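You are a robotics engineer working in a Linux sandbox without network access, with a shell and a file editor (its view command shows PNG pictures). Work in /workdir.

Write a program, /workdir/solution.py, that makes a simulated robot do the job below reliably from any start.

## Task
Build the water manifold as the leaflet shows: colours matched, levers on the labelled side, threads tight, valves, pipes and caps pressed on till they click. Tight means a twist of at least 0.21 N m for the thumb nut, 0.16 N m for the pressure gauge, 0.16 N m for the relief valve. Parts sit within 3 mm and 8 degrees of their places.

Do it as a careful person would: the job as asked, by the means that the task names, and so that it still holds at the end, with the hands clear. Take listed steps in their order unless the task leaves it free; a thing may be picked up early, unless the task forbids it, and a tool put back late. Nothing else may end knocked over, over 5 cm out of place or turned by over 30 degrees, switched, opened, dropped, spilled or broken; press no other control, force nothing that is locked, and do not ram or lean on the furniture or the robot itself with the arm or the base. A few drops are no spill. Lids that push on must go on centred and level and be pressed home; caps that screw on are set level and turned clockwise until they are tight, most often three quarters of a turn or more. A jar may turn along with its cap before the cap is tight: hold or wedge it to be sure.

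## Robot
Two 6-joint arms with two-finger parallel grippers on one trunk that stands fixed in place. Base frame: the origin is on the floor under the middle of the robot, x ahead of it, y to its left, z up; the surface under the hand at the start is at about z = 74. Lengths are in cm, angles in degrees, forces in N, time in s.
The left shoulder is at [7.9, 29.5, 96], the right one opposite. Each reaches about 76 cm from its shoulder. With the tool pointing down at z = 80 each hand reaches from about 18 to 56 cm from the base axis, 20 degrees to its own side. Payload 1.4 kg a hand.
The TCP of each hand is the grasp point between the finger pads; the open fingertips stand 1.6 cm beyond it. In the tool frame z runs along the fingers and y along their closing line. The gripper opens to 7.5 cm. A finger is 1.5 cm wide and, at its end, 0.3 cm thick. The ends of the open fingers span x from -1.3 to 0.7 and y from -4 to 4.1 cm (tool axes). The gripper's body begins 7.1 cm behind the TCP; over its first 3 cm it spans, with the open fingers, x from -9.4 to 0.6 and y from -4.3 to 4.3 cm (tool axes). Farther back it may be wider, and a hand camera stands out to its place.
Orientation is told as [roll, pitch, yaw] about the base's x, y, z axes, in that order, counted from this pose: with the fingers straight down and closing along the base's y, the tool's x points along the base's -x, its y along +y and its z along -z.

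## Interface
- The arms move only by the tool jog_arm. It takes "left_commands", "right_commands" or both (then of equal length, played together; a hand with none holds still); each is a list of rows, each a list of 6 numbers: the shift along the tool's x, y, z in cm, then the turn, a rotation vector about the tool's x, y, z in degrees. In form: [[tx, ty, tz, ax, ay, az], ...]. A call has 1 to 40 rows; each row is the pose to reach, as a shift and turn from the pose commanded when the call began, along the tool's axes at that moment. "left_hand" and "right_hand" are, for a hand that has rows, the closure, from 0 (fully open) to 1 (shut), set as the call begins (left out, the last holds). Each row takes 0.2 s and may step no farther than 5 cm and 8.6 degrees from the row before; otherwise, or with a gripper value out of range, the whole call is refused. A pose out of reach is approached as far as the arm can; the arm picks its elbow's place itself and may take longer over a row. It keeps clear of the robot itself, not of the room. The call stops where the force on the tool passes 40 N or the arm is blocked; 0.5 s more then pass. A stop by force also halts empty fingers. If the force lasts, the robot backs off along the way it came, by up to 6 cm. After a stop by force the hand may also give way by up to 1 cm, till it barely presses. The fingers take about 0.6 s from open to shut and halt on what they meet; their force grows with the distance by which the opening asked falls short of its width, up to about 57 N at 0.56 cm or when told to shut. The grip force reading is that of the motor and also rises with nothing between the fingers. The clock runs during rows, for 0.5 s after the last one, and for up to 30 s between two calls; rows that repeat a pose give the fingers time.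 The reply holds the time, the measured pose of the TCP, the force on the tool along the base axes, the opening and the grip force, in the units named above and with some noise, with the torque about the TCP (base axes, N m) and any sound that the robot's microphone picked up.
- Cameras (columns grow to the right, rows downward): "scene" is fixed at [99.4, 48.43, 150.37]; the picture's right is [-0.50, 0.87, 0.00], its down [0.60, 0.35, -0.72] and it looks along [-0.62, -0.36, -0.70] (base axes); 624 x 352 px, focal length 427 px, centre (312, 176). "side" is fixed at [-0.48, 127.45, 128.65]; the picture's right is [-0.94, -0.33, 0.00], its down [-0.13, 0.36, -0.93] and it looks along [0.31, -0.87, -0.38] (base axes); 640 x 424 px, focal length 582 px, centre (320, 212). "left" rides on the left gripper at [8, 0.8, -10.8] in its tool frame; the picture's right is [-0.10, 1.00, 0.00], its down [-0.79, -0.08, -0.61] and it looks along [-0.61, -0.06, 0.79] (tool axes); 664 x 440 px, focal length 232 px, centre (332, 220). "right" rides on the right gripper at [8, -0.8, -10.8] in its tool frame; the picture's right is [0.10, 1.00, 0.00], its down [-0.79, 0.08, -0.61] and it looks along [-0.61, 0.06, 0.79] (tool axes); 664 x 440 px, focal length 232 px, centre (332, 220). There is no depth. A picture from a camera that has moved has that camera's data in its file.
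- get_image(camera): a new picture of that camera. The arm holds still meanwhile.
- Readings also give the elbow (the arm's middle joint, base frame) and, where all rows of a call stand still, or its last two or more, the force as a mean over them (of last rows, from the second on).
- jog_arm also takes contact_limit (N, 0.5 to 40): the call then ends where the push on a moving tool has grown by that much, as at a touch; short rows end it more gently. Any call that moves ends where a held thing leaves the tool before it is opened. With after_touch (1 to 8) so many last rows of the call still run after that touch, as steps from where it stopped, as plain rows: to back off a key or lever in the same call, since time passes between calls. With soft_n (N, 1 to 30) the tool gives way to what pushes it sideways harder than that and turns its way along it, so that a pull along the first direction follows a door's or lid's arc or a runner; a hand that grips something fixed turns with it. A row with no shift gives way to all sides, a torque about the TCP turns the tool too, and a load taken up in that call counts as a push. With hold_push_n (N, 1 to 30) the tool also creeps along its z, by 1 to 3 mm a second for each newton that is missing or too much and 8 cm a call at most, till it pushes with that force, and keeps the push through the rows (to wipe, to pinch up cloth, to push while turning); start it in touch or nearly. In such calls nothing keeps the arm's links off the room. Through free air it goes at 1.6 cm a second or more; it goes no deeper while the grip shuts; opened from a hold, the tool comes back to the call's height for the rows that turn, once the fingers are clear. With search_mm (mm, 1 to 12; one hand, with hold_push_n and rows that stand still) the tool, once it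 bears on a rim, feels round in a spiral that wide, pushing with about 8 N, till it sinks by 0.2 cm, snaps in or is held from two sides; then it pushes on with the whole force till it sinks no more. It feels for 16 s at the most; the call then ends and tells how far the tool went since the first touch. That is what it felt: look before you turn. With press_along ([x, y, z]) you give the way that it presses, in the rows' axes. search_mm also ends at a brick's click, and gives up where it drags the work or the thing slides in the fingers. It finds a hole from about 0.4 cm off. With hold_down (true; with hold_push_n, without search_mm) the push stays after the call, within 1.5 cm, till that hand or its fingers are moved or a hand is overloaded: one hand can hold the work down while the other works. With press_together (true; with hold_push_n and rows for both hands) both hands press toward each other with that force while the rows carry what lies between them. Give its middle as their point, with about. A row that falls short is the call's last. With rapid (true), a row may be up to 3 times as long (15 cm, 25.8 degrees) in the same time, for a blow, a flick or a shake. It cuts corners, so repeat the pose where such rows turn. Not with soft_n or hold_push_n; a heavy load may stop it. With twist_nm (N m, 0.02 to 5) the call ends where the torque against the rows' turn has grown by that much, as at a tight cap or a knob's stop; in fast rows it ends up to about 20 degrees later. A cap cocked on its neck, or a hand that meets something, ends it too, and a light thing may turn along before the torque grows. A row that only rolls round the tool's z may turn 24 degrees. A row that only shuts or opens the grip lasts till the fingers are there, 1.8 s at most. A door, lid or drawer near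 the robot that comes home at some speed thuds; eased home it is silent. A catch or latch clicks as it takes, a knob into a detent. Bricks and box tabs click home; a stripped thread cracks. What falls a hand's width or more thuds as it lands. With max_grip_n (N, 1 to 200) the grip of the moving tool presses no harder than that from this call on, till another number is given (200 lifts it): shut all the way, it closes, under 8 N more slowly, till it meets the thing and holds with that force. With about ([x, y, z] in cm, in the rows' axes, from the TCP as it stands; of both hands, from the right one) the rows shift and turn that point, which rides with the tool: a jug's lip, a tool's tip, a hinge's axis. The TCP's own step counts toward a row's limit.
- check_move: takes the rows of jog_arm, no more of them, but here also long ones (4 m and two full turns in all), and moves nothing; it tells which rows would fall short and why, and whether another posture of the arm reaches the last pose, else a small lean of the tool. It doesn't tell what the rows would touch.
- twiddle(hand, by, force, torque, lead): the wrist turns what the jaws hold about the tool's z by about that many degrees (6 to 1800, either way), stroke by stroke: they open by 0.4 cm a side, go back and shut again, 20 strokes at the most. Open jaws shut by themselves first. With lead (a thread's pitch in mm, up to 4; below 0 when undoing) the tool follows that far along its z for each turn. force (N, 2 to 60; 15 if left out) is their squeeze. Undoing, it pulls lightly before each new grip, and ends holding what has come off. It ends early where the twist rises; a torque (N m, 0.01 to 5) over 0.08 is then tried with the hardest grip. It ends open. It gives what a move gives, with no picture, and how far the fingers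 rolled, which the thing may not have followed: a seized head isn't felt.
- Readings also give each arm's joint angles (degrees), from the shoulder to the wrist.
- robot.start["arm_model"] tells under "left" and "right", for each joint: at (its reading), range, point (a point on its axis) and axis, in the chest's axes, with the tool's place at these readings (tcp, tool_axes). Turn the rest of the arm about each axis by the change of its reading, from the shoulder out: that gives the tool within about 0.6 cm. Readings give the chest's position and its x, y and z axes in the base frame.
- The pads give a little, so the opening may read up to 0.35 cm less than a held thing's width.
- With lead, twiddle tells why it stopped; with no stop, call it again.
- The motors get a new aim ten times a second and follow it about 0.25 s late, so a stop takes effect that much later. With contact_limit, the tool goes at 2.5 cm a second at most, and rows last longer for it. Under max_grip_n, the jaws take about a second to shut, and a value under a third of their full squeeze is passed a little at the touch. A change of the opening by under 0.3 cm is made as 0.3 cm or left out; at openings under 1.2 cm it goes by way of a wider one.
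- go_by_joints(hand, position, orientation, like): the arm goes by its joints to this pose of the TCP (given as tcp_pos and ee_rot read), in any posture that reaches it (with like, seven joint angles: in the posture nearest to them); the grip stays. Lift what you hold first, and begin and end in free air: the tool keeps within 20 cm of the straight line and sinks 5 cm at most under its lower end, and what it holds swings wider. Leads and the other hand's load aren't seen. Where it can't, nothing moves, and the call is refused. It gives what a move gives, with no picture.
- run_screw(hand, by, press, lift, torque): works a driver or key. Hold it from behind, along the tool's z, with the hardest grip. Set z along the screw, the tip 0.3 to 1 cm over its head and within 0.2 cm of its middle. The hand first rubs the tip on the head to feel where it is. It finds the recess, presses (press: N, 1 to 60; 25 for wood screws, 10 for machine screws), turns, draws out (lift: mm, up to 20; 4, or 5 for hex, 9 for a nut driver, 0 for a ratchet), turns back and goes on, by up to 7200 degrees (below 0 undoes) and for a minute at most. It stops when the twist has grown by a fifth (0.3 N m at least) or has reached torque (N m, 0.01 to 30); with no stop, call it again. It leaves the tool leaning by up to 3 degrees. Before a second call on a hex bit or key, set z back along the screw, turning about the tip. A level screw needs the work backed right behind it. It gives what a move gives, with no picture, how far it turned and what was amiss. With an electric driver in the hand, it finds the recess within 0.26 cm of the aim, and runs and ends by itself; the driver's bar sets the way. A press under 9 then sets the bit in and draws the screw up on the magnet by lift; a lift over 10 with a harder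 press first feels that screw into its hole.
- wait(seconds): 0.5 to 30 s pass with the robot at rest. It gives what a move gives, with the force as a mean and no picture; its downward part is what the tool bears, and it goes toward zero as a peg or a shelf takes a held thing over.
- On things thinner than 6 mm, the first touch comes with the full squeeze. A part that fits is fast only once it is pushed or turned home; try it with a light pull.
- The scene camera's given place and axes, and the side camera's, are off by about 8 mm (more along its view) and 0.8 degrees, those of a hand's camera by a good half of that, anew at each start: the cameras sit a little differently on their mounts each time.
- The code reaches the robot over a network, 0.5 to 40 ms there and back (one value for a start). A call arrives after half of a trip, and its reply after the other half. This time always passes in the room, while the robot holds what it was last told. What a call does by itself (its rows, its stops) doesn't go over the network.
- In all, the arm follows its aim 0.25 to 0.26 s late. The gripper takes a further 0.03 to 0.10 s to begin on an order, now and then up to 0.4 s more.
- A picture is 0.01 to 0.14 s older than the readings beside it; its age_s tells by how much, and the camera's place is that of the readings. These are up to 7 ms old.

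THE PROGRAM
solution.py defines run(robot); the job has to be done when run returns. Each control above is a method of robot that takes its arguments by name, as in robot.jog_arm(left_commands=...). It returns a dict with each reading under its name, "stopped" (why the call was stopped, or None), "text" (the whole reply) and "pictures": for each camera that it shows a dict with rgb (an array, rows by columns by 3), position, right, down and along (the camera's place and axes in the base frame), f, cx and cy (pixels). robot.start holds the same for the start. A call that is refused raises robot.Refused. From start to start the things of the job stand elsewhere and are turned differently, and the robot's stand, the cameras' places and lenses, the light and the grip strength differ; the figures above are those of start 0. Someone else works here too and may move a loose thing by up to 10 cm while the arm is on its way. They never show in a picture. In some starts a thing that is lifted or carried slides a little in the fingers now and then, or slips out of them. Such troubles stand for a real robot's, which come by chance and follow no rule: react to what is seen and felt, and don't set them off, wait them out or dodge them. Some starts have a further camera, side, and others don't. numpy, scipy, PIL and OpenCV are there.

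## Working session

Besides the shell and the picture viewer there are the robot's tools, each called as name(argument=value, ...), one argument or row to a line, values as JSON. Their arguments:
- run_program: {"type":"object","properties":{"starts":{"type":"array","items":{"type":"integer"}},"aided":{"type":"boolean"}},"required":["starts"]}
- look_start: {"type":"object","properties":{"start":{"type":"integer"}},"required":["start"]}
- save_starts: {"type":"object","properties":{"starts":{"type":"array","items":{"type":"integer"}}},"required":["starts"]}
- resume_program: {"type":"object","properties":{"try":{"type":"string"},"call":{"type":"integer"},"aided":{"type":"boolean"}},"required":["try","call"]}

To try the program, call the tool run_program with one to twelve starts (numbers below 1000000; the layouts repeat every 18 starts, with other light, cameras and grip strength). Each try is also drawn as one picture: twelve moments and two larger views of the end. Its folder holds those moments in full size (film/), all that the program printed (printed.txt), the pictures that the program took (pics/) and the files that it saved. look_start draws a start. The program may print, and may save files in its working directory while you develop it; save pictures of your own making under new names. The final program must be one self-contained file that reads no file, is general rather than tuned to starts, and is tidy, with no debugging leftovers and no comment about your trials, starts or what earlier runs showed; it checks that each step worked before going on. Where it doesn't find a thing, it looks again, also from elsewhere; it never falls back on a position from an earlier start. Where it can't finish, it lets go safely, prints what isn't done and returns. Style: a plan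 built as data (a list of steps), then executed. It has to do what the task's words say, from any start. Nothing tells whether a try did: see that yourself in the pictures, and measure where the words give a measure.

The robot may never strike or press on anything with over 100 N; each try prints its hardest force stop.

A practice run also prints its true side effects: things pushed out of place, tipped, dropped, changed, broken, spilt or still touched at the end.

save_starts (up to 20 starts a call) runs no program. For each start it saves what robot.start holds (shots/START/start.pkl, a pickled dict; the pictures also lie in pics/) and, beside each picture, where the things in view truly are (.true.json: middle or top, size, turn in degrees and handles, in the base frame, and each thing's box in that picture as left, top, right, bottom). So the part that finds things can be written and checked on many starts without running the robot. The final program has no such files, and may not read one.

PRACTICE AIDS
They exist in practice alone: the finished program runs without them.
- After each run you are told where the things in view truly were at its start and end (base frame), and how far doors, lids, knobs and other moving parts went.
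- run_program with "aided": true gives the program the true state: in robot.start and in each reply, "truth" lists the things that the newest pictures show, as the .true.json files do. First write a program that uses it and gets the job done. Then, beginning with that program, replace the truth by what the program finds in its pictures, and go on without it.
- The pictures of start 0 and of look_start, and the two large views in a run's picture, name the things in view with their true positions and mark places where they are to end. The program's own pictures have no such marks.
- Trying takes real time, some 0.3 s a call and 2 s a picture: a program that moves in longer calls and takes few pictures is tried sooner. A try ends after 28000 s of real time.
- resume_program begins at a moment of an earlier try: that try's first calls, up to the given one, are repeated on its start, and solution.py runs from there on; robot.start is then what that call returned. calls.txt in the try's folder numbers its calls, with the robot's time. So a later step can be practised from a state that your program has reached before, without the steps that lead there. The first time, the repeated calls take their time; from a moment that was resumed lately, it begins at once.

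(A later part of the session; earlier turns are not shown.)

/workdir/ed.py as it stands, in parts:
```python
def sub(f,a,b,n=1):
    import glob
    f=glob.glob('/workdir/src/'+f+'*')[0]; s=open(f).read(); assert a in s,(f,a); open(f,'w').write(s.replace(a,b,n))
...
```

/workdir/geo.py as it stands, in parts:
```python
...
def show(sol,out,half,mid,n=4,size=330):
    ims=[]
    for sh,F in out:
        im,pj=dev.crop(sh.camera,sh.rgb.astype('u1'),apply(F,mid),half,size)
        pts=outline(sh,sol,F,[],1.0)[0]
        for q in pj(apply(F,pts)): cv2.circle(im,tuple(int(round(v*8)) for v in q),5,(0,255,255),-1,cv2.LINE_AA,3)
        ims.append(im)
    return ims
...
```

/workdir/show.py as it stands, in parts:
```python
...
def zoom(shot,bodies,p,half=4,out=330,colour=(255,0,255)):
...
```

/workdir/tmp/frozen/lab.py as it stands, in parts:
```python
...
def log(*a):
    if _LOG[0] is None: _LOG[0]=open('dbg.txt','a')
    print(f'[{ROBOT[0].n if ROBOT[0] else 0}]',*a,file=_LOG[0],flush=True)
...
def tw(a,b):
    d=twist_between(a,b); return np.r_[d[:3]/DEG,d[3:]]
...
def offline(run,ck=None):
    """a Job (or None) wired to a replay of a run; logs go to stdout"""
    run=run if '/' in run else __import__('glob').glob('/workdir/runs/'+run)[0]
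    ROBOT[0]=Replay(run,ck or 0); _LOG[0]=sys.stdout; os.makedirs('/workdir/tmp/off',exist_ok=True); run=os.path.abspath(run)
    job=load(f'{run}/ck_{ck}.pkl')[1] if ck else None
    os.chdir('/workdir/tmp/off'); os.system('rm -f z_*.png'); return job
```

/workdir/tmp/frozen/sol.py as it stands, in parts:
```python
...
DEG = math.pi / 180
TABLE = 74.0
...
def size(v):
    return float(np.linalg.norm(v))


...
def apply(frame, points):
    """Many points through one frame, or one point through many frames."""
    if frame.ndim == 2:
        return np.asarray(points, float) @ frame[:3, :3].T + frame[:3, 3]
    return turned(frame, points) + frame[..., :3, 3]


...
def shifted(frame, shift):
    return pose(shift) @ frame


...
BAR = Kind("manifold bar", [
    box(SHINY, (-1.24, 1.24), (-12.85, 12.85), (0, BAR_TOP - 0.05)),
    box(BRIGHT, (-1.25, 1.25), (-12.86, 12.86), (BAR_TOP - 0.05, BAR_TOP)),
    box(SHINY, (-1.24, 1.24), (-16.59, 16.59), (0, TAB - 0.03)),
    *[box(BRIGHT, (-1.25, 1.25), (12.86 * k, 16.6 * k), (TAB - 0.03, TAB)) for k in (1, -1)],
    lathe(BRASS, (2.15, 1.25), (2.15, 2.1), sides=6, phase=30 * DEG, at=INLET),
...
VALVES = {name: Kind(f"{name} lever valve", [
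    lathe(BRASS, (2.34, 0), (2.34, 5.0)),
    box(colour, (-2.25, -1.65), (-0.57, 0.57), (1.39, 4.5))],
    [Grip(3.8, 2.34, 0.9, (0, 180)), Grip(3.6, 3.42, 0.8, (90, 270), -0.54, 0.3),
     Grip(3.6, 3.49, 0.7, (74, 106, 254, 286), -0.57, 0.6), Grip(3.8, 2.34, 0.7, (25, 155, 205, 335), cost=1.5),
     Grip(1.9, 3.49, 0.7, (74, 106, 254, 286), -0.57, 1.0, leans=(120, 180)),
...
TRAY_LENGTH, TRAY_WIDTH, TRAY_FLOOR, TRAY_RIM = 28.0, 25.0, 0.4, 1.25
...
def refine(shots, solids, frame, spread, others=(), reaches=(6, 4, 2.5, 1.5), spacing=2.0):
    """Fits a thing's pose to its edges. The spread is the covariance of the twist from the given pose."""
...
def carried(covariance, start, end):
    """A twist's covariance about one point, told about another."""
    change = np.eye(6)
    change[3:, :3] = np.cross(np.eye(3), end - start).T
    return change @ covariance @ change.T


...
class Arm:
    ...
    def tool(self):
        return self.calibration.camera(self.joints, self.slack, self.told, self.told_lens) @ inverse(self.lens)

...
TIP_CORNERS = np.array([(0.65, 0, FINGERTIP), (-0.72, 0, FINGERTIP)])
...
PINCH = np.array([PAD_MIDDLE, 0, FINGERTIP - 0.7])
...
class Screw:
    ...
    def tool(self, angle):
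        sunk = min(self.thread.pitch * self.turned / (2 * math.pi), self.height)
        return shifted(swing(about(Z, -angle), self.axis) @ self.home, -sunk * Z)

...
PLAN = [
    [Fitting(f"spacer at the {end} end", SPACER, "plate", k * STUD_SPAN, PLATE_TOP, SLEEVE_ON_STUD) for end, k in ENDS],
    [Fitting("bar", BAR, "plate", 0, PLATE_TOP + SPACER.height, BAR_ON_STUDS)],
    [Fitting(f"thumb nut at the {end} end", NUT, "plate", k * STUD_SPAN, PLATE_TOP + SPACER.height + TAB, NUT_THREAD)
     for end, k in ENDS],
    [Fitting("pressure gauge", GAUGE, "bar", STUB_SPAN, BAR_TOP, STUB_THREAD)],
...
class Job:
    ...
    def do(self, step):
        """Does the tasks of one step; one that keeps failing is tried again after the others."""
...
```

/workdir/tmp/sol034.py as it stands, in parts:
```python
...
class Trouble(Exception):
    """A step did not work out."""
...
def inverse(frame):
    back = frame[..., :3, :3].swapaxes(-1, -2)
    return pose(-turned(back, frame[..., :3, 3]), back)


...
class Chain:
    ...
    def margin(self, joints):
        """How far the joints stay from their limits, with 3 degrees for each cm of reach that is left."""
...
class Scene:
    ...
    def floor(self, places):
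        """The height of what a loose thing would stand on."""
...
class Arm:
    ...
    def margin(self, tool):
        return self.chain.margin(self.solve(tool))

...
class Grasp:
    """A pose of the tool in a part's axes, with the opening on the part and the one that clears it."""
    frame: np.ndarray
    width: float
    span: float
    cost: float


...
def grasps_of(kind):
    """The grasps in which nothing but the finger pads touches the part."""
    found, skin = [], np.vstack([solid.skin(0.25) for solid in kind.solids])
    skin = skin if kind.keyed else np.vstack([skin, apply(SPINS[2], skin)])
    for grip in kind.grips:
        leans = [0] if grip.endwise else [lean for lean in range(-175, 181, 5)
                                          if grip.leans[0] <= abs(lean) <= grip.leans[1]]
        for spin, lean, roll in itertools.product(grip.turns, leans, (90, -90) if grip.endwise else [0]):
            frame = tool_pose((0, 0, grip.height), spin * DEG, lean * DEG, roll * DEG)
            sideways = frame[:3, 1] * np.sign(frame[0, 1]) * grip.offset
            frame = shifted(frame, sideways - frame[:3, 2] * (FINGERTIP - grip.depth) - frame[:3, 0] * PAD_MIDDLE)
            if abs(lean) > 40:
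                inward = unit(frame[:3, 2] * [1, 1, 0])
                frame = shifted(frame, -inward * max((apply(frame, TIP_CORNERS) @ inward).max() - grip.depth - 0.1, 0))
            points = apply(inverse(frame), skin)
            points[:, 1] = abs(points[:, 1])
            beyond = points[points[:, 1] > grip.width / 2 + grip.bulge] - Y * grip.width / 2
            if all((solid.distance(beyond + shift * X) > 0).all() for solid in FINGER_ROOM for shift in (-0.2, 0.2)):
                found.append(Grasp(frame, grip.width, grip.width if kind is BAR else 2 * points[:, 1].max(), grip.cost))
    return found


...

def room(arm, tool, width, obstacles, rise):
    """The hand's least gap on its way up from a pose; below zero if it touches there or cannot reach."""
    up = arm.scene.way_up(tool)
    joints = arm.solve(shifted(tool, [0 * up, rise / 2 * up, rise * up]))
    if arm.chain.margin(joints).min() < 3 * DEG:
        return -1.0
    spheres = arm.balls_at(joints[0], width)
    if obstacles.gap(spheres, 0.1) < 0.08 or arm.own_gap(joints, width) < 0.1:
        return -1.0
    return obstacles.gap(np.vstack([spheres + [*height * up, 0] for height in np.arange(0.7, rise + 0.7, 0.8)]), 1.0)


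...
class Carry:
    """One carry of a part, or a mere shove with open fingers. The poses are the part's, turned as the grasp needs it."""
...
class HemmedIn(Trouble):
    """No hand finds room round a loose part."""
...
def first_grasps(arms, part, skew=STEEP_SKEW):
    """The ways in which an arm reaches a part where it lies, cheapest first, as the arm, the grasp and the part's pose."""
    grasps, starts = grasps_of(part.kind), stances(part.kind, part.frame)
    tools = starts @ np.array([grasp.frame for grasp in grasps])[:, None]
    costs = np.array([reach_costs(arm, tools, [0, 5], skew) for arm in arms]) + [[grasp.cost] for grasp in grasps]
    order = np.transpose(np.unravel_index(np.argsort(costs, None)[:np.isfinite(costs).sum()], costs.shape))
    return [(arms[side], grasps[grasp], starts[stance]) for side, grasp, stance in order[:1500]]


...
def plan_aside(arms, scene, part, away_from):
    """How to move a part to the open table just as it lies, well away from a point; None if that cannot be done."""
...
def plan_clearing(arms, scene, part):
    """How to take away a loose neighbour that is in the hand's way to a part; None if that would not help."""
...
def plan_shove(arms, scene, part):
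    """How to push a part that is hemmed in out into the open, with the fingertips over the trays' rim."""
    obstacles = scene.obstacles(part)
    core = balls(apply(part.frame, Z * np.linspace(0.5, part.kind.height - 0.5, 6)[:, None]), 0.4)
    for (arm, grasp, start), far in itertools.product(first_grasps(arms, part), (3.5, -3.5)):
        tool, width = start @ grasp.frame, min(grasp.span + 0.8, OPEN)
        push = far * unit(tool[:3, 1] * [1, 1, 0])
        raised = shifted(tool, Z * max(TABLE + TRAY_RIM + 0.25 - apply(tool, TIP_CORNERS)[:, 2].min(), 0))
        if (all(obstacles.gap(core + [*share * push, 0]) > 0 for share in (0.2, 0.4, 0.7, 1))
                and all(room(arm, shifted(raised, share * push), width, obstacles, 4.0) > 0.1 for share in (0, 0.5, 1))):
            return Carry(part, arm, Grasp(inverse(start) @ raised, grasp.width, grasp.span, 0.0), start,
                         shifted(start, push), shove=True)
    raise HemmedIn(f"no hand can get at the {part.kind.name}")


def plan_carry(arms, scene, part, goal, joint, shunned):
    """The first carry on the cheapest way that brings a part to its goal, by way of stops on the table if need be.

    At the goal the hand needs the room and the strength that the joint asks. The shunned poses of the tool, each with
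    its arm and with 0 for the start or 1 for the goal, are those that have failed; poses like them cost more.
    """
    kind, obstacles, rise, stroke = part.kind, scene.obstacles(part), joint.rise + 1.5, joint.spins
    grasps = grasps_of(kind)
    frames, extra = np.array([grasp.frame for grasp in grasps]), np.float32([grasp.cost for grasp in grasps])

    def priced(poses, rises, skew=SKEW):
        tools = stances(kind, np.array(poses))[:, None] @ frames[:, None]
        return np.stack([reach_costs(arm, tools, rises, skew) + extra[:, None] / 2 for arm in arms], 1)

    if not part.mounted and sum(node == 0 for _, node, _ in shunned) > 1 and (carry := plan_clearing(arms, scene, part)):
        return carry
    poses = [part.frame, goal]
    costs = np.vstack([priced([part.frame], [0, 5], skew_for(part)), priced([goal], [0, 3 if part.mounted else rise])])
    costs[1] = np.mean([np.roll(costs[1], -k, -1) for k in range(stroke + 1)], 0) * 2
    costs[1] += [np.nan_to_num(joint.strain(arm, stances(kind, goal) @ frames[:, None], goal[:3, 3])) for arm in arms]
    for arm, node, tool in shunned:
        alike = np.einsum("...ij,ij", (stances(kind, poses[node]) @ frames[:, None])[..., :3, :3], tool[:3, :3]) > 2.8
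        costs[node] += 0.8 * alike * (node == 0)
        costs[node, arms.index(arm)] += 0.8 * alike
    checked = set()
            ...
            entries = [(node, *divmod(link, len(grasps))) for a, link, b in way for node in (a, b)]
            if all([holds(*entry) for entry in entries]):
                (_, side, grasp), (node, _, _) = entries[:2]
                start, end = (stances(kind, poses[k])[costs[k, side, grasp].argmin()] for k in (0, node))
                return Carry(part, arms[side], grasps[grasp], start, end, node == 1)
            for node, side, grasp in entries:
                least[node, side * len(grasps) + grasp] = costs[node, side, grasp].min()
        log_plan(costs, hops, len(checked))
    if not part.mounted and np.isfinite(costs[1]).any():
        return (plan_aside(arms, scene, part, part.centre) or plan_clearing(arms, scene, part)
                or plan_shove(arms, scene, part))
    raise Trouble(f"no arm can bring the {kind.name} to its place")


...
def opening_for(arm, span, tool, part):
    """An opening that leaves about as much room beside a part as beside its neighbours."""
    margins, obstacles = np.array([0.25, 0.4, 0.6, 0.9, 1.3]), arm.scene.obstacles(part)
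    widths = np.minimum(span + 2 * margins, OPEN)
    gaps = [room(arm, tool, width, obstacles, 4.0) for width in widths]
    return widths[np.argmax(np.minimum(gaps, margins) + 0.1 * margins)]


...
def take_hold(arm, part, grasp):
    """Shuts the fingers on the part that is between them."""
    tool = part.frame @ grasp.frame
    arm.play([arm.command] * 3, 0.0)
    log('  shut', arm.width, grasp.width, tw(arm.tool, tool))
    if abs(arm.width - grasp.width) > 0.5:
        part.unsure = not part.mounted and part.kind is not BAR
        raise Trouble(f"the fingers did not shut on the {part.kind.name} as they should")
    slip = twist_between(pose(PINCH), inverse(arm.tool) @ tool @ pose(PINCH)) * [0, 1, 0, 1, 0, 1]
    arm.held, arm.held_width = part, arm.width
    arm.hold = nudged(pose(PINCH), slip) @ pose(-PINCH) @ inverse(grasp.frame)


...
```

```bash
cd /workdir && cat > tmp/h3.py <<'E'
# replays a whole run; reports where gravity starts would change sight_held's decision
from lab import *
import lab,sol,show,cv2
run=sys.argv[1]
job=offline(run,120); orig=sol.sight_held
for nm in 'log log_carry log_step log_trouble log_survey debug debug_examine log_plan'.split(): setattr(sol,nm,lambda *a,**k:None)
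lab.log=lambda *a:None
def hook(arm,shot):
    view,kind=copy.copy(shot),arm.held.kind; view.camera=arm.lens; h0=arm.hold.copy()
    lever_shows=kind in VALVES.values() and abs(arm.hold[1, 0]) < 0.8
    def fit_from(hold, slide):
        spread = np.diag([0.8 * DEG, 10 * slide * DEG, 0.8 * DEG, slide, 0.04, slide]) ** 2
        spread[:3, :3] += np.outer(hold[:3, 2], hold[:3, 2]) * ((5 if lever_shows else 1) * DEG) ** 2
        return refine([view], kind.solids, hold, carried(spread, PINCH, hold[:3, 3]), (), (6, 4, 2.5, 1.5))
    down=-arm.tool[2,:3]*[1,0,1]
    fit=fit_from(h0,.1); g=max([fit_from(shifted(h0,d*down),.25) for d in (.7,1.4,2.1)],key=lambda f:f.hits)
    orig(arm,shot); now=fit_from(arm.hold,.02)
    d=tw(arm.hold,g.frame)
    if g.hits>1.3*fit.hits+5 and g.share>.5 and g.hits>now.hits and size(d[3:])>.25:
        print(run[-3:],ROBOT[0].n,kind.name,'fit',fit.hits,'now',now.hits,'g',g.hits,g.total,d,flush=True)
        p=apply(g.frame,kind.middle); cv2.imwrite(f'/workdir/tmp/g_{run[-3:]}_{ROBOT[0].n}.png',np.hstack([show.zoom(view,[(kind.solids,f)],p,4.5,300) for f in (arm.hold,g.frame)])[:,:,::-1])
sol.sight_held=hook
try:
    for step in PLAN: job.do(step)
except BaseException as e: print(run,'ended',ROBOT[0].n,repr(e)[:80])
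else: print(run,'done',ROBOT[0].n)
E
mkdir -p tmp/frozen && cp sol.py lab.py tmp/frozen/; (for s in 120 122 124 126 128 130; do ./py tmp/h3.py 034_start$s; done > tmp/h3a.txt 2>&1 &) ; (for s in 121 123 125 127 129 131; do ./py tmp/h3.py 034_start$s; done > tmp/h3b.txt 2>&1 &) ; sleep 5; for s in 120 121 128; do grep -n "TROUBLE" runs/034_start$s/dbg.txt; done
```

```text
713:[1307] TROUBLE pipe 3 the white pipe is not where it was 
931:[1643] TROUBLE pipe 3 the white pipe does not find its way in 
945:[1665] TROUBLE pipe 3 the white pipe is not where it was 
506:[1003] TROUBLE relief valve the relief valve does not find its way in 
957:[1750] TROUBLE pipe 3 the white pipe is not where it was 
```

```bash
cd /workdir && W=150 ./lg 034_start120 1185 1345 "rivals" | awk '/stroke|step|sink|press/{c++; if(c>1 && c%12) next} !/stroke|step|sink|press/{c=0} {print}' | head -70; echo; W=150 ./lg 034_start128 1660 1790 "rivals" | awk '/stroke|step|sink|press/{c++; if(c>1 && c%12) next} !/stroke|step|sink|press/{c=0} {print}' | head -60
```

```text
[1187] inspect [50, 28, 16] 75 [0.34 -0.97 0. -0.01 -0.01 -0.07] T(-0.4 6.8 9.4 t1 y-34)
[1187] checkpoint == pipe 2 sim 1759.8
[1187] carry red pipe [42.5 -34.94 75.56] 0.03 r w1.55 -17>-17 stop[28. -8.]
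[1191] track red pipe 0.9 0.76 99 [-0.02 0.04 0.41 -0.01 -0.01 0.08]
[1191] track red pipe 0.9 0.77 101 [-0.01 0.04 0.37 0.01 -0. 0.04]
[1195] track red pipe 0.87 0.77 202 [-0.02 0.1 0.34 0.03 -0.03 -0.05]
[1195] track red pipe 0.87 0.77 203 [-0.02 0.11 0.34 0.04 -0.03 -0.06]
[1204] down [-0.02 -0.54 -0.07 0.09 -0.05 -0.06] open 3.06 F[3. -1. -1.]
[1205] shut 1.91 1.55 [-0.64 -0.25 -0.34 -0. -0.2 -0.06]
[1209] held 43 0.59 [-0.05 -1.11 -0.03 0.11 0. 0.02] | other 59 [0.05 -4.29 0.18 0.01 0. 0.46] 1.36
[1212] held 37 0.5 [-0.06 -0.22 -0.44 0.02 -0.03 0.03] | other 56 [-0.07 -3.6 -0.26 -0.07 -0.04 0.42] 1.36
[1215] step [0. 0.] [0.2 0. 0.43 0.03 0.1 0.7 ] push -0.48 F[-0. -0. 1.] T(-12.7 -13.4 -0.2 t85 y172)
[1223] carry red pipe [28.41 -4.78 75.08] 0.03 l w1.8 -43>45 stop[30. 18.]u
[1227] track red pipe 0.89 0.95 88 [0.05 0. 2.29 -0.25 0.04 -0.29]
[1227] track red pipe 0.89 0.9 85 [0.09 -0.01 2.18 -0.23 0.13 -0.25]
[1232] track red pipe 0.75 0.89 154 [0.15 -0.01 -0.1 -0.01 -0.01 -0.02]
[1232] track red pipe 0.75 0.89 154 [0.14 -0.01 -0.09 -0.01 -0.02 -0.02]
[1233] down [0.15 -0.1 -0.52 -0. -0.01 -0.08] open 4.86 F[0. 0. 2.]
[1234] shut 1.68 1.8 [0.19 0.11 -0.42 -0.04 0.02 -0.11]
[1238] held 22 0.48 [0.07 -0.26 0.06 -0.08 -0.02 -0.03] | other 21 [0.03 9.63 0.11 0.82 -0.01 0.63] 1.68
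[1241] held 13 0.28 [0.03 0.31 0.04 0.05 -0.01 0.03] | other 18 [-0.09 14.24 0.07 1.18 0.01 0.68] 1.68
[1244] step [0. 0.] [-0.17 0.22 0.63 -0.09 -0.01 0.62] push -0.3 F[-1. 4. 1.] T(-11.4 9.2 0.5 t0 y166)
[1252] carry red pipe [29.97 17.7 77.45] 1.0 l w1.8 -5>-5
[1255] track red pipe 0.83 0.68 62 [-0.08 0.11 0. 0. 0.04 0.21]
[1255] track red pipe 0.83 0.66 61 [-0.08 0.11 0. 0.01 0.03 0.19]
[1260] track red pipe 0.84 0.64 124 [-0.13 0.04 -0. -0.01 0.01 0.02]
[1260] track red pipe 0.84 0.63 123 [-0.14 0.04 -0. -0.02 0.01 0.03]
[1264] down [0.02 -0.09 0.03 0. -0.07 0.04] open 4.86 F[-4. 3. 1.]
[1265] shut 1.68 1.8 [0.02 -0.09 0. -0.01 -0.06 0.03]
[1269] held 61 0.76 [0.03 -0.42 0.01 -0.06 -0.01 0.07] | other 60 [0.15 1.03 0.16 -0.16 -0.04 0.37] 1.68
[1272] held 60 0.75 [0.06 0.31 -0. 0.01 -0.01 0.02] | other 60 [0.05 2.12 0.1 -0.1 -0.02 0.37] 1.68
[1272] mount 354 571 [-0.04 0.35 1.54 0.14 -0.03 0.2 ]
[1277] held 55 0.69 [-0.04 0.36 0.02 0.02 0.01 0.01] | other 55 [-0.05 1.5 0.11 -0.05 -0. 0.22] 1.68
[1277] mount 370 596 [0.09 0.37 1.57 0.19 -0.07 0.17]
[1279] step [0. 0.] [0.33 0.2 0.25 -0.1 -0.09 2.27] push -0.24 F[-1. 2. -1.] T(-0.3 2.2 11.6 t0 y154)
[1286] is in? [0.04 -0.33 0.12 0.09 0.02 0.1 ]
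[1286] most push 42
[1287] press 6 [-0.28 -0.69 0.02 0.12 0.03 0.1 ] trim [-0.06 -0.02 -0.05] F[-2. 1. 7.] [0.07 0.06 0.08] None T(-0.2 2.3 9.5 t1 y154)
[1298] press 6 [-0.23 -0.61 0.22 0.03 -0.02 -0. ] trim [0.24 -0.17 -0.08] F[1. -0. 7.] [0.05 0.13 0. ] None T(-0.2 2.3 9.4 t0 y154)
[1304] inspect [41, 42, 16] 79 [0.01 0.18 -0. 0. 0. 0.01] T(-0.2 2.3 9.4 t0 y154)
[1304] checkpoint == pipe 3 sim 1891.2
[1304] carry white pipe [43.61 -15.77 78.15] 1.0 l w1.8 -30>-30
[1307] track white pipe -1.05 0.0 0 [0. 0. 0. 0. 0. 0.]
[1307] track white pipe -0.26 0.19 27 [0.1 -0.12 0. -2.05 0.76 0.13]
[1307] TROUBLE pipe 3 the white pipe is not where it was 
[1307] checkpoint == pipe 3 sim 1895.4
[1325] stale test cap [36.28 -15.52 75.39]
[1325] found test cap [32.68 -15.13 75.54] 1.0 0.88 0.98
[1325] found white pipe [40.87 -14.69 77.87] 1.0 0.73 0.66
[1325] survey 5 missing [] trays {1: array([0. , -5.25, 32.25]), -1: array([0. , -5.75, -32.5 ])}
[1325] carry white pipe [40.87 -14.69 77.87] 1.0 l w1.8 -25>-25
[1329] track white pipe 0.87 0.85 105 [-0. 0.08 -0. 0.03 0.59 -0.05]
[1329] track white pipe 0.87 0.82 101 [-0.04 0.09 -0. 0.03 0.62 -0.01]
[1335] track white pipe 0.84 0.81 206 [-0.04 0.06 -0. -0. 0.03 0.08]
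[1335] track white pipe 0.84 0.81 206 [-0.03 0.06 -0. -0. 0.03 0.07]
[1337] down [0.07 0.23 -0.15 0.02 -0.03 0.06] open 4.86 F[-1. 3. 0.]
[1338] shut 1.7 1.8 [0.06 0.23 -0.25 0.01 -0.02 0.06]
[1342] held 81 0.76 [0.67 -0.4 -0.35 -0.02 -0.1 -0.01] | other 85 [0.74 -0.84 -0.37 0.01 -0.1 -0.13] 1.7
[1345] held 79 0.74 [0.08 0.02 0.04 0.01 0. 0.02] | other 84 [0.07 0.66 -0.03 -0.03 -0.01 0.17] 1.7
[1345] mount 472 739 [0.02 0.49 1.51 0.27 -0.04 0.18]

[1662] inspect [53, 31, 30] 79 [-0.11 -0.61 0. -0.01 -0.01 0.01] T(0.3 6.9 9.4 t0 y-17)
[1662] checkpoint == pipe 2 sim 2261.7
[1662] carry red pipe [37.31 -35.64 75.53] 0.04 r w1.55 -43>45 stop[27. -7.]u
[1666] track red pipe 0.92 0.66 77 [-0.01 0.09 0.51 0.13 -0.07 -0.12]
[1666] track red pipe 0.91 0.66 77 [-0. 0.08 0.51 0.12 -0.07 -0.12]
[1673] track red pipe 0.74 0.7 149 [-0.04 0.26 0.12 0.08 0.04 -0.09]
[1673] track red pipe 0.74 0.7 150 [-0.04 0.25 0.11 0.09 0.04 -0.09]
[1674] down [-0.38 0.2 0.05 -0.02 0.02 0.02] open 4.06 F[-1. 0. 2.]
[1675] shut 1.93 1.55 [-0.34 0.52 0.58 -0.12 0.11 -0.02]
[1679] held 53 0.61 [-0.29 -0.3 -0.03 0.2 0.03 0.14] | other 48 [-0.17 11.48 0.31 1.07 0.02 1.37] 1.43
[1682] held 40 0.45 [-0.03 0.05 -0.4 -0.03 -0. 0.01] | other 43 [0.13 9.09 -0.38 0.68 -0.01 0.84] 1.43
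[1686] step [0. 0.] [-0.06 -0.15 -0.03 -0.02 -0. 0.52] push -0.43 F[0. -1. 0.] T(-17.7 -14.0 0.6 t0 y173)
[1693] carry red pipe [27.14 -6.86 77.45] 1.0 l w1.8 -10>-10
[1697] track red pipe 0.89 0.62 59 [0.04 0.05 -0. 0.05 0.19 0. ]
[1697] track red pipe 0.89 0.61 58 [0.03 0.05 -0. 0.05 0.2 0.01]
[1702] track red pipe 0.91 0.66 134 [0. 0.1 -0. -0.02 -0.01 0.02]
[1702] track red pipe 0.91 0.66 134 [0. 0.1 -0. -0.02 -0.01 0.02]
[1711] down [-0.07 -0.26 0.06 0.08 -0.09 0.08] open 4.86 F[2. -3. -1.]
[1712] shut 1.85 1.8 [-0.16 -0.32 0.16 0.09 -0.11 0.04]
[1716] held 64 0.79 [-0.37 -0.39 0.11 -0.14 0.04 -0.04] | other 62 [-0.37 0.2 0.14 -0.17 0.03 0.05] 1.85
[1719] held 65 0.79 [-0.1 0.12 0.04 0.02 0. 0.01] | other 62 [-0.07 0.98 0.18 -0.02 -0. 0.13] 1.85
[1719] mount 359 569 [-0.29 0.24 -0.04 -0.07 -0.06 0.12]
[1723] held 64 0.78 [-0.07 0.17 0.03 0.01 0.01 0. ] | other 65 [-0.04 1.08 0.22 -0.03 -0. 0.15] 1.85
[1723] mount 371 593 [-0.26 0.19 -0.01 -0.05 -0.02 0.12]
[1724] step [0. 0.] [0.14 -0.06 0.39 0.06 -0.03 2.19] push -0.44 F[-3. 2. -0.] T(0.1 2.3 11.6 t0 y-152)
[1730] is in? [0.14 -0.28 0.4 0.12 0.02 0.08]
[1730] most push 42
[1731] press 6 [0.03 -0.24 0.15 0.08 -0.04 0.08] trim [0.06 0.05 -0.04] F[3. -0. 9.] [0.04 0.06 0.01] None T(0.1 2.3 9.5 t0 y-152)
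[1746] inspect [56, 35, 22] 79 [-0.17 -0.31 -0. -0. 0. -0. ] T(0.0 2.4 9.4 t0 y-151)
[1746] checkpoint == pipe 3 sim 2363.1
[1746] carry white pipe [49.47 -16.1 77.95] 1.0 r w1.8 -30>-30
[1750] track white pipe -1.0 0.0 0 [0. 0. 0. 0. 0. 0.]
[1750] track white pipe -0.98 0.0 0 [0. 0. 0. 0.74 0.37 0. ]
[1750] TROUBLE pipe 3 the white pipe is not where it was 
[1750] checkpoint == pipe 3 sim 2372.2
[1761] stale test cap [46.11 -30.56 75.32]
[1761] stale green pipe [50. -27.23 77.81]
[1761] stale test cap [37.27 -31.33 75.44]
[1761] stale test cap [41.91 -16.29 75.43]
[1761] found green pipe [47.23 -25.95 77.8 ] 1.0 0.95 0.86
[1761] found test cap [38.99 -15.83 75.45] 1.0 0.85 0.91
[1761] found white pipe [46.17 -14.79 77.82] 1.0 0.77 0.73
[1761] survey 3 missing ['test cap'] trays {1: array([2.85, -5.76, 32.36]), -1: array([2.85, -3.01, -32.14])}
[1761] carry white pipe [46.17 -14.79 77.85] 1.0 l w1.8 -30>-30
[1765] track white pipe 0.87 0.79 99 [0. -0.01 -0. 0.03 0.25 -0.08]
[1765] track white pipe 0.87 0.8 101 [-0.01 -0.01 -0. 0.02 0.26 -0.08]
[1773] track white pipe 0.87 0.8 207 [-0.02 -0.08 -0. -0.03 0.02 0.06]
[1773] track white pipe 0.87 0.79 205 [-0.02 -0.08 -0. -0.03 0.01 0.05]
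[1775] down [0.24 0.25 -0.06 0.01 -0.01 -0.03] open 4.86 F[2. -2. 0.]
[1776] shut 1.71 1.8 [0.31 0.31 0.25 0. 0.04 -0.15]
[1780] held 97 0.87 [-0.4 -0.2 0.37 -0.12 0.09 -0. ] | other 92 [-0.4 0.39 0.28 -0.15 0.08 0.08] 1.71
[1783] held 82 0.74 [0.38 0.59 0.58 0.07 0.01 -0.08] | other 55 [-0.23 -7.68 0.25 -0.81 0.03 0.5 ] 1.71
[1783] mount 141 244 [-0.15 0.29 -0.19 -0.08 -0.1 -0.02]
[1786] held 76 0.68 [0.41 0.33 0.38 0.04 -0.01 -0.03] | other 37 [0.11 -29.38 -0. -2.94 -0.01 0.98] 1.71
[1786] mount 156 253 [-0.18 0.49 0. -0.05 -0.04 -0.06]
[1790] step [0. 0.] [-0.02 -0.25 0.09 0.17 -0.07 2.38] push -0.2 F[-0. -1. 0.] T(-0.2 -2.6 11.5 t1 y-125)
```

```bash
cd /workdir && cat src/50_motion.py; cat tmp/h3a.txt tmp/h3b.txt
```

```text
# ---------------------------------------------------------------- moving and looking with one arm

CLEAR = 1.3


class Arm:
    """One arm with its hand camera. Poses are true ones unless they are called told."""

    def __init__(self, robot, side, scene):
        self.robot, self.side, self.sign, self.scene = robot, side, 1 if side == "left" else -1, scene
        self.chain = Chain(robot.start["arm_model"][side], np.array(robot.start["chest position"]))
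        self.calibration = Calibration(self.chain)
        self.joints, self.slack, self.held, self.hold, self.held_width = None, 0.0, None, np.eye(4), 0.0
        self.take(robot.wait(seconds=1))
        self.command = self.told
        picture = robot.get_image(camera=side)["pictures"][side]
        self.told_lens = inverse(self.told) @ self.told_camera(picture)
        self.lens = self.told_lens
        self.palette = None

    @staticmethod
    def told_camera(picture):
        axes = np.c_[picture["right"], picture["down"], picture["along"]]
        return pose(picture["position"], turn(rotvec_of(axes)))

    def take(self, reply):
        def reading(name):
            return np.array(reply[f"{self.side}_{name}"], float)
        rotation = Rotation.from_euler("xyz", reading("ee_rot"), degrees=True).as_matrix()
        self.told = pose(reading("tcp_pos"), rotation @ TOOL_DOWN)
        joints, rough = self.chain.backward(self.told), reading("joint angles")[Chain.JOINTS] * DEG
        if not abs(joints - rough).max() < DEG:
            joints = rough
        if self.joints is not None:
            self.slack = float(np.clip(self.slack - joints[0] + self.joints[0], -Calibration.PLAY, Calibration.PLAY))
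        self.joints, self.width = joints, float(reading("width"))
        self.force, self.moment = reading("ft_force"), reading("moment")
        if self.held and any(sound in reply["text"] for sound in ("snap", "click")):
            self.held.clicked = True
        log_force(self, reading("ft_force"), reply)
        return reply

    @property
    def tool(self):
        return self.calibration.camera(self.joints, self.slack, self.told, self.told_lens) @ inverse(self.lens)

    @property
    def load(self):
        """The pose of the held part."""
        return self.tool @ self.hold

    @property
    def lead(self):
        """How far the command lies below the tool; the soft arm pushes the harder the more that is."""
        return self.told[2, 3] - self.command[2, 3]

    @property
    def link_to_tool(self):
        return self.calibration.mount_error(self.told_lens) @ inverse(self.lens)

    def tool_at(self, joints):
        return self.calibration.arm_error(joints) @ self.chain.forward(joints)[0] @ self.link_to_tool

    def solve(self, tool):
        """The joints that put the tool at a true pose, or at each of many; NaN where it is out of reach."""
        link = tool @ inverse(self.link_to_tool)
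        joints = self.chain.backward(inverse(self.calibration.arm_error(self.joints)) @ link)
        for _ in range(3):
            joints = self.chain.backward(inverse(self.calibration.arm_error(joints)) @ link)
        return joints

    def margin(self, tool):
        return self.chain.margin(self.solve(tool))

    def reach(self, tool):
        joints = self.solve(tool)
        if self.chain.margin(joints) < 0:
            raise Trouble(f"the {self.side} arm cannot reach {tool[:3, 3].round(1)}")
        return joints

    def balls_at(self, joints, width):
        """Balls that cover the hand, the wrist and the forearm."""
        points = self.chain.forward(joints)[2].reshape(-1, 6, 3)
        limb = np.vstack([points[:, 4], *[points[:, 3] * (1 - s) + points[:, 2] * s for s in (0, 0.25, 0.5)]])
        return np.vstack([placed(self.tool_at(joints), hand_balls(width)),
                          placed(self.calibration.foot, balls(limb, 6.0))])

    def own_gap(self, joints, width):
        """How far the hand stays from where the robot would stop it for its own body's sake."""
        return OWN_BODY.gap(placed(self.chain.forward(joints)[0], hand_balls(width)))

    def gap_at(self, joints, obstacles, width=None):
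        width = self.width if width is None else width
        spheres = self.balls_at(joints, width)
        if self.held:
            spheres = np.vstack([spheres, placed(self.tool_at(joints) @ self.hold, balls(self.held.kind.skin, 0))])
        return min(obstacles.gap(spheres), 2 * self.own_gap(joints, width))

    def play(self, poses, width=None, **options):
        """Runs through told poses, one a row. Gives the last reply."""
        for first in range(0, len(poses), 40):
            batch = poses[first:first + 40]
            steps = [inverse(self.command) @ told for told in batch]
            rows = [[*map(float, step[:3, 3]), *map(float, rotvec_of(step[:3, :3]) / DEG)] for step in steps]
            if width is not None:
                options[f"{self.side}_hand"] = float(np.clip(1 - width / OPEN, 0, 1))
            try:
                reply = self.take(self.robot.jog_arm(**{f"{self.side}_commands": rows}, **options))
            except self.robot.Refused as refusal:
                raise Trouble(f"a move of the {self.side} arm was refused: {refusal}") from None
            end = self.told if reply["stopped"] else batch[-1]
            if not reply["stopped"] and (short := re.search(r"\(row (\d+).*short by ([\d.]+)", reply["text"])):
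                before, goal = [self.command, *batch][int(short[1]) - 1:][:2]
                step = twist_between(before, goal)
                end = nudged(before, step * max(1 - float(short[2]) / (size(step[3:]) + 1e-6), 0))
                reply["stopped"] = "a row fell short"
            if "leant on" in reply["text"] and not reply["stopped"]:
                reply["stopped"] = "it leant on something"
            self.command = pose(end[:3, 3], turn(rotvec_of(end[:3, :3])))
            if reply["stopped"]:
                break
        return reply

    def relax(self, width=None):
        """Takes off whatever push the arm exerts."""
        self.play([*self.path(self.told, 2.0), self.told], width)

    def sweep(self, start, goal, stride, twist):
        """Joint angles from one posture to another, in steps no longer than these."""
        count = int(abs(goal - start).max() / twist) + 1
        while True:
            joints = np.linspace(start, goal, count + 1)
            tools = self.chain.forward(joints)[0]
            turns = np.linalg.norm(rotvec_of(tools[1:, :3, :3] @ tools[:-1, :3, :3].swapaxes(1, 2)), axis=1)
            worst = max(turns.max() / twist, np.linalg.norm(np.diff(tools[:, :3, 3], axis=0), axis=1).max() / stride)
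            if worst <= 1:
                return joints[1:]
            count = int(count * worst) + 1

    def route(self, goal, width):
        """Postures that lead to a posture through free air, high over the table where that can be done."""
        known, wary, start = self.scene.obstacles(self.held), self.scene.obstacles(self.held, wary=True), self.joints
        need = min(CLEAR, self.gap_at(start, known, width) - 0.1, self.gap_at(goal, known, width) - 0.1)

        def free(a, b, obstacles=known):
            return self.gap_at(self.sweep(a, b, 1.5, 6 * DEG), obstacles, width) >= need

        def escapes(end):
            tool = self.tool_at(end)
            inwards = unit((self.chain.points[0] - tool[:3, 3]) * [1, 1, 0])
            lifts = [Z * up + inwards * back for up in (3, 6, 9, 13, 18) for back in (0, 3, 8)]
            raised = [joints for joints in self.solve(shifted(tool, lifts)) if self.chain.margin(joints) > 0]
            return [end] + [joints for joints in raised if free(end, joints)]

        if free(start, goal, known if size((self.tool_at(goal) - self.tool)[:2, 3]) < 5 else wary):
            return [goal]
        ends, high = [escapes(start), escapes(goal)], np.array([0, 105, 60, 90]) * DEG
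        for obstacles in (wary, known):
            clear = [[joints for joints in each if self.gap_at(joints, obstacles, width) >= need] for each in ends]
            pairs = sorted(itertools.product(*clear), key=lambda pair: size(pair[0] - start) + size(pair[1] - goal))
            ways = pairs[::1 + len(pairs) // 20] + [[a, np.r_[a[0], high, a[5]], np.r_[b[0], high, b[5]], b]
                                                    for a, b in pairs[::-1 - len(pairs) // 8]]
            for way in ways:
                if all(free(a, b, obstacles) for a, b in zip(way, way[1:])):
                    return [*way, goal]
        raise Trouble(f"the {self.side} arm finds no free way")

    def back_out(self, width):
        """Draws a hand that is close to things straight up or back, till its fingers have room for this opening."""
        obstacles, tool = self.scene.obstacles(self.held), self.tool
        if self.gap_at(self.joints, obstacles, width) > 0.4:
            return
        least = min(self.gap_at(self.joints, obstacles) - 0.15, 0.4)
        for far, way in itertools.product(range(1, 13), (self.scene.way_up(tool), -tool[:3, 2])):
            joints = self.solve(shifted(tool, np.linspace(0, far, 2 * far + 1)[:, None] * way))
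            if (self.chain.margin(joints).min() > 0 and self.gap_at(joints[-1], obstacles, width) > 0.9
                    and self.gap_at(joints, obstacles) > least):
                log('  back out', far, way, round(least, 2))
                return self.check(self.shift(far * way, 1.0))

    def travel(self, tool, width=None):
        """Goes to a pose through free air."""
        widest = self.width if width is None else max(width, self.width)
        if not abs(self.chain.backward(self.command) - self.joints).max() < 10 * DEG:
            self.relax()
        self.back_out(widest)
        way = [self.chain.backward(self.command), *self.route(self.reach(tool), widest)]
        joints = np.vstack([[*self.sweep(a, b, 3.0, 7.5 * DEG), b] for a, b in zip(way, way[1:]) if size(a - b) > 0])
        self.check(self.play(self.chain.forward(joints)[0], width))

    def path(self, goal, step):
        twist = twist_between(self.command, goal)
        count = int(max(size(twist[3:]) / step, size(twist[:3]) / (6 * DEG))) + 1
        return nudged(self.command, twist * np.linspace(0, 1, count + 1)[1:, None])

    def line(self, tool, step=2.0, width=None, **options):
        """Goes straight to a pose."""
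        return self.play(self.path(self.chain.forward(self.reach(tool))[0], step), width, **options)

    def shift(self, by, step=2.0, width=None, **options):
        return self.play(self.path(shifted(self.command, by), step), width, **options)

    @property
    def emptied(self):
        """Whether the part that should be held is gone from between the fingers."""
        return self.held is not None and self.width < 0.6 * self.held_width

    def check(self, reply):
        if self.emptied:
            raise Trouble(f"the {self.held.kind.name} slipped out of the {self.side} hand")
        if reply["stopped"]:
            raise Trouble(f"the {self.side} arm was stopped: {reply['stopped']}")

    def settle(self, tool, within=0.06, height=0.15, rounds=14):
        """Nudges the soft arm till it rests at a pose, but does not lean on what may hold it up."""
        lead = self.command - self.told
        for _ in range(rounds):
            if size((self.command - self.told - lead)[:3, 3]) > 2.5 or self.force[2] > 17:
                log('  held up', self.force, (self.command - self.told - lead)[:3, 3])
                return self.relax()
            miss = twist_between(self.tool, tool)
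            if size(miss[3:5]) < within and abs(miss[5]) < height and size(miss[:3]) < 0.8 * DEG:
                return
            miss[3:] *= min(1.0, 1.0 / (size(miss[3:]) + 1e-9))
            miss[:3] *= min(0.6, 3 * DEG / (size(miss[:3]) + 1e-9))
            self.check(self.play([nudged(self.command, 0.8 * miss)]))

    def look(self):
        self.take(self.robot.wait(seconds=0.5))
        picture = self.robot.get_image(camera=self.side)["pictures"][self.side]
        told = (self.joints, self.slack, self.told_camera(picture) @ inverse(self.told_lens), self.told_lens)
        hand = [(solids, inverse(self.lens) @ frame) for solids, frame in hand_bodies(self.width)]
        camera = self.calibration.camera(*told)
        if self.palette is None:
            self.palette = Palette(wood_colour([Shot(picture, camera, None, hand)]))
        return Shot(picture, camera, self.palette, hand, told)

    def aimed(self, target, distance, yaw, pitch, roll=0.0, drop=-25 * DEG):
        """Tool poses from which the camera shows a point some angle below the picture's middle."""
        cameras = tool_pose((0, 0, 0), yaw, pitch, roll) @ self.lens
        rays = turned(cameras, [0, math.sin(drop), math.cos(drop)])
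        cameras[..., :3, 3] = target - rays * np.asarray(distance)[..., None]
        return cameras @ inverse(self.lens), rays

    def first_free(self, tools, costs):
        """The cheapest of some poses that is in reach and clear of everything."""
        joints, obstacles = self.solve(tools), self.scene.obstacles(self.held)
        order = np.argsort(costs + 0.1 * np.linalg.norm(joints - self.joints, axis=1))
        for k in order[self.chain.margin(joints)[order] > 4 * DEG][:600]:
            if self.gap_at(joints[k], obstacles) >= 1.5:
                return tools[k]
        raise Trouble(f"the {self.side} arm finds no place to look from")

    def look_at(self, target, distance, along=-Z):
        """Takes a picture of a point from about this far and in about this direction."""
        yaw, pitch, roll, far = combinations(np.arange(-135, 136, 15) * DEG, np.arange(-45, 21, 10) * DEG,
                                             np.arange(-30, 31, 15) * DEG, distance * np.array([0.85, 1, 1.2, 1.5]))
        tools, rays = self.aimed(target, far, yaw, pitch, roll)
        hidden = np.isfinite(cast([(TRUNK, self.scene.trunk)], target + 2 * Z, -rays)[0])
        costs = angle_between(rays, along) + abs(far / distance - 1) + 0.3 * abs(roll) + 5 * hidden
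        self.travel(self.first_free(tools, costs))
        return self.look()


Traceback (most recent call last):
  File "/workdir/tmp/h3.py", line 5, in <module>
    job=offline(run,120); orig=sol.sight_held
  File "/workdir/lab.py", line 192, in offline
    job=load(f'{run}/ck_{ck}.pkl')[1] if ck else None
        ~~~~^^^^^^^^^^^^^^^^^^^^^^
  File "/workdir/lab.py", line 20, in load
    r=U(open(name,'rb')).load()
        ~~~~^^^^^^^^^^^
FileNotFoundError: [Errno 2] No such file or directory: '/workdir/runs/034_start120/ck_120.pkl'
```

```bash
cd /workdir && cat ed.py && ./py - <<'E'
from ed import *
sub('70','''    """A pose of the tool in a part's axes, with the opening on the part and the one that clears it."""
    frame: np.ndarray
    width: float
    span: float
    cost: float
''','''    """A pose of the tool in a part's axes, with the grip it serves and the opening that clears the part."""
    frame: np.ndarray
    grip: Grip
    span: float
''')
sub('70','''found.append(Grasp(frame, grip.width, grip.width if kind is BAR else 2 * points[:, 1].max(), grip.cost))''',
 '''found.append(Grasp(frame, grip, grip.width if kind is BAR else 2 * points[:, 1].max()))''')
sub('70','''[[grasp.cost] for grasp in grasps]''','''[[grasp.grip.cost] for grasp in grasps]''')
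sub('70','''np.float32([grasp.cost for grasp in grasps])''','''np.float32([grasp.grip.cost for grasp in grasps])''')
sub('70','''def room(arm, tool, width, obstacles, rise):''','''def astride_rim(scene, tool, width):
    """Whether the fingers would catch a tray's rim as they shut from this opening."""
    tips = apply(tool, TIP_CORNERS[:, None] + np.outer([-0.5, 0.5], Y) * width)
    in_tray = scene.floor(tips) == TABLE + TRAY_FLOOR
    return ((in_tray[:, 0] != in_tray[:, 1]) & (tips[..., 2].min(1) < TABLE + TRAY_RIM + 0.1)).any()


def room(arm, tool, width, obstacles, rise):''')
sub('70','''    if arm.chain.margin(joints).min() < 3 * DEG:
        return -1.0''','''    if arm.chain.margin(joints).min() < 3 * DEG or astride_rim(arm.scene, tool, width):
        return -1.0''')
sub('70','''    """How to push a part that is hemmed in out into the open, with the fingertips over the trays' rim."""''',
'''    """How to push a hemmed-in part into the open, with the fingertips over the trays' rim; None if that cannot be done."""''')
sub('70','''            return Carry(part, arm, Grasp(inverse(start) @ raised, grasp.width, grasp.span, 0.0), start,
                         shifted(start, push), shove=True)
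    raise HemmedIn(f"no hand can get at the {part.kind.name}")
''','''            return Carry(part, arm, Grasp(inverse(start) @ raised, grasp.grip, grasp.span), start,
                         shifted(start, push), shove=True)
    return None
''')
sub('70','''    if not part.mounted and sum(node == 0 for _, node, _ in shunned) > 1 and (carry := plan_clearing(arms, scene, part)):
        return carry
''','''    failures = 0 if part.mounted else sum(node == 0 for _, node, _ in shunned)
    if failures > 1 and (carry := plan_clearing(arms, scene, part)):
        return carry
    if failures % 3 == 2 and abs(part.frame[2, 2]) < 0.5 and (carry := plan_shove(arms, scene, part)):
        return carry
''')
sub('70','''    if not part.mounted and np.isfinite(costs[1]).any():
        return (plan_aside(arms, scene, part, part.centre) or plan_clearing(arms, scene, part)
                or plan_shove(arms, scene, part))
    raise Trouble(f"no arm can bring the {kind.name} to its place")
''','''    if part.mounted or not np.isfinite(costs[1]).any():
        raise Trouble(f"no arm can bring the {kind.name} to its place")
    carry = plan_aside(arms, scene, part, part.centre) or plan_clearing(arms, scene, part) or plan_shove(arms, scene, part)
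    if carry is None:
        raise HemmedIn(f"no hand can get at the {kind.name}")
    return carry
''')
sub('80','''    gaps = [room(arm, tool, width, obstacles, 4.0) for width in widths]
''','''    gaps = np.minimum.accumulate([room(arm, tool, width, obstacles, 4.0) for width in widths])
''')
sub('80','''    log('  shut', arm.width, grasp.width, tw(arm.tool, tool))
    if abs(arm.width - grasp.width) > 0.5:''','''    log('  shut', arm.width, grasp.grip.width, tw(arm.tool, tool))
    if not -0.5 < arm.width - grasp.grip.width < 0.2 + grasp.grip.bulge:''')
E
grep -n "grasp\.width\|grasp\.cost\|\.width}" src/*.py lab.py tmp/smoke.py tmp/p4.py; cat tmp/h3a.txt tmp/h3b.txt | grep -v "^ \|Trace"
```

```text
def sub(f,a,b,n=1):
    import glob
    f=glob.glob('/workdir/src/'+f+'*')[0]; s=open(f).read(); assert a in s,(f,a); open(f,'w').write(s.replace(a,b,n))
def between(f,a,b,new):
    import glob
    f=glob.glob('/workdir/src/'+f+'*')[0]; s=open(f).read(); i=s.index(a); j=s.index(b,i+1) if b else len(s); open(f,'w').write(s[:i]+new+s[j:])
lab.py:94:def carry_text(c): return f"{c.arm.side[0]} w{c.grasp.width} {lean(c.start@c.grasp.frame)}>{lean(c.end@c.grasp.frame)}"+(' SHOVE' if c.shove else '')+('' if c.final else f" stop{c.end[:2,3].round()}{'u' if c.end[2,2]>.9 else ''}")
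tmp/smoke.py:52:def th(arm,part,grasp): R.grip=grasp.width; real['take_hold'](arm,part,grasp)
FileNotFoundError: [Errno 2] No such file or directory: '/workdir/runs/034_start120/ck_120.pkl'
```

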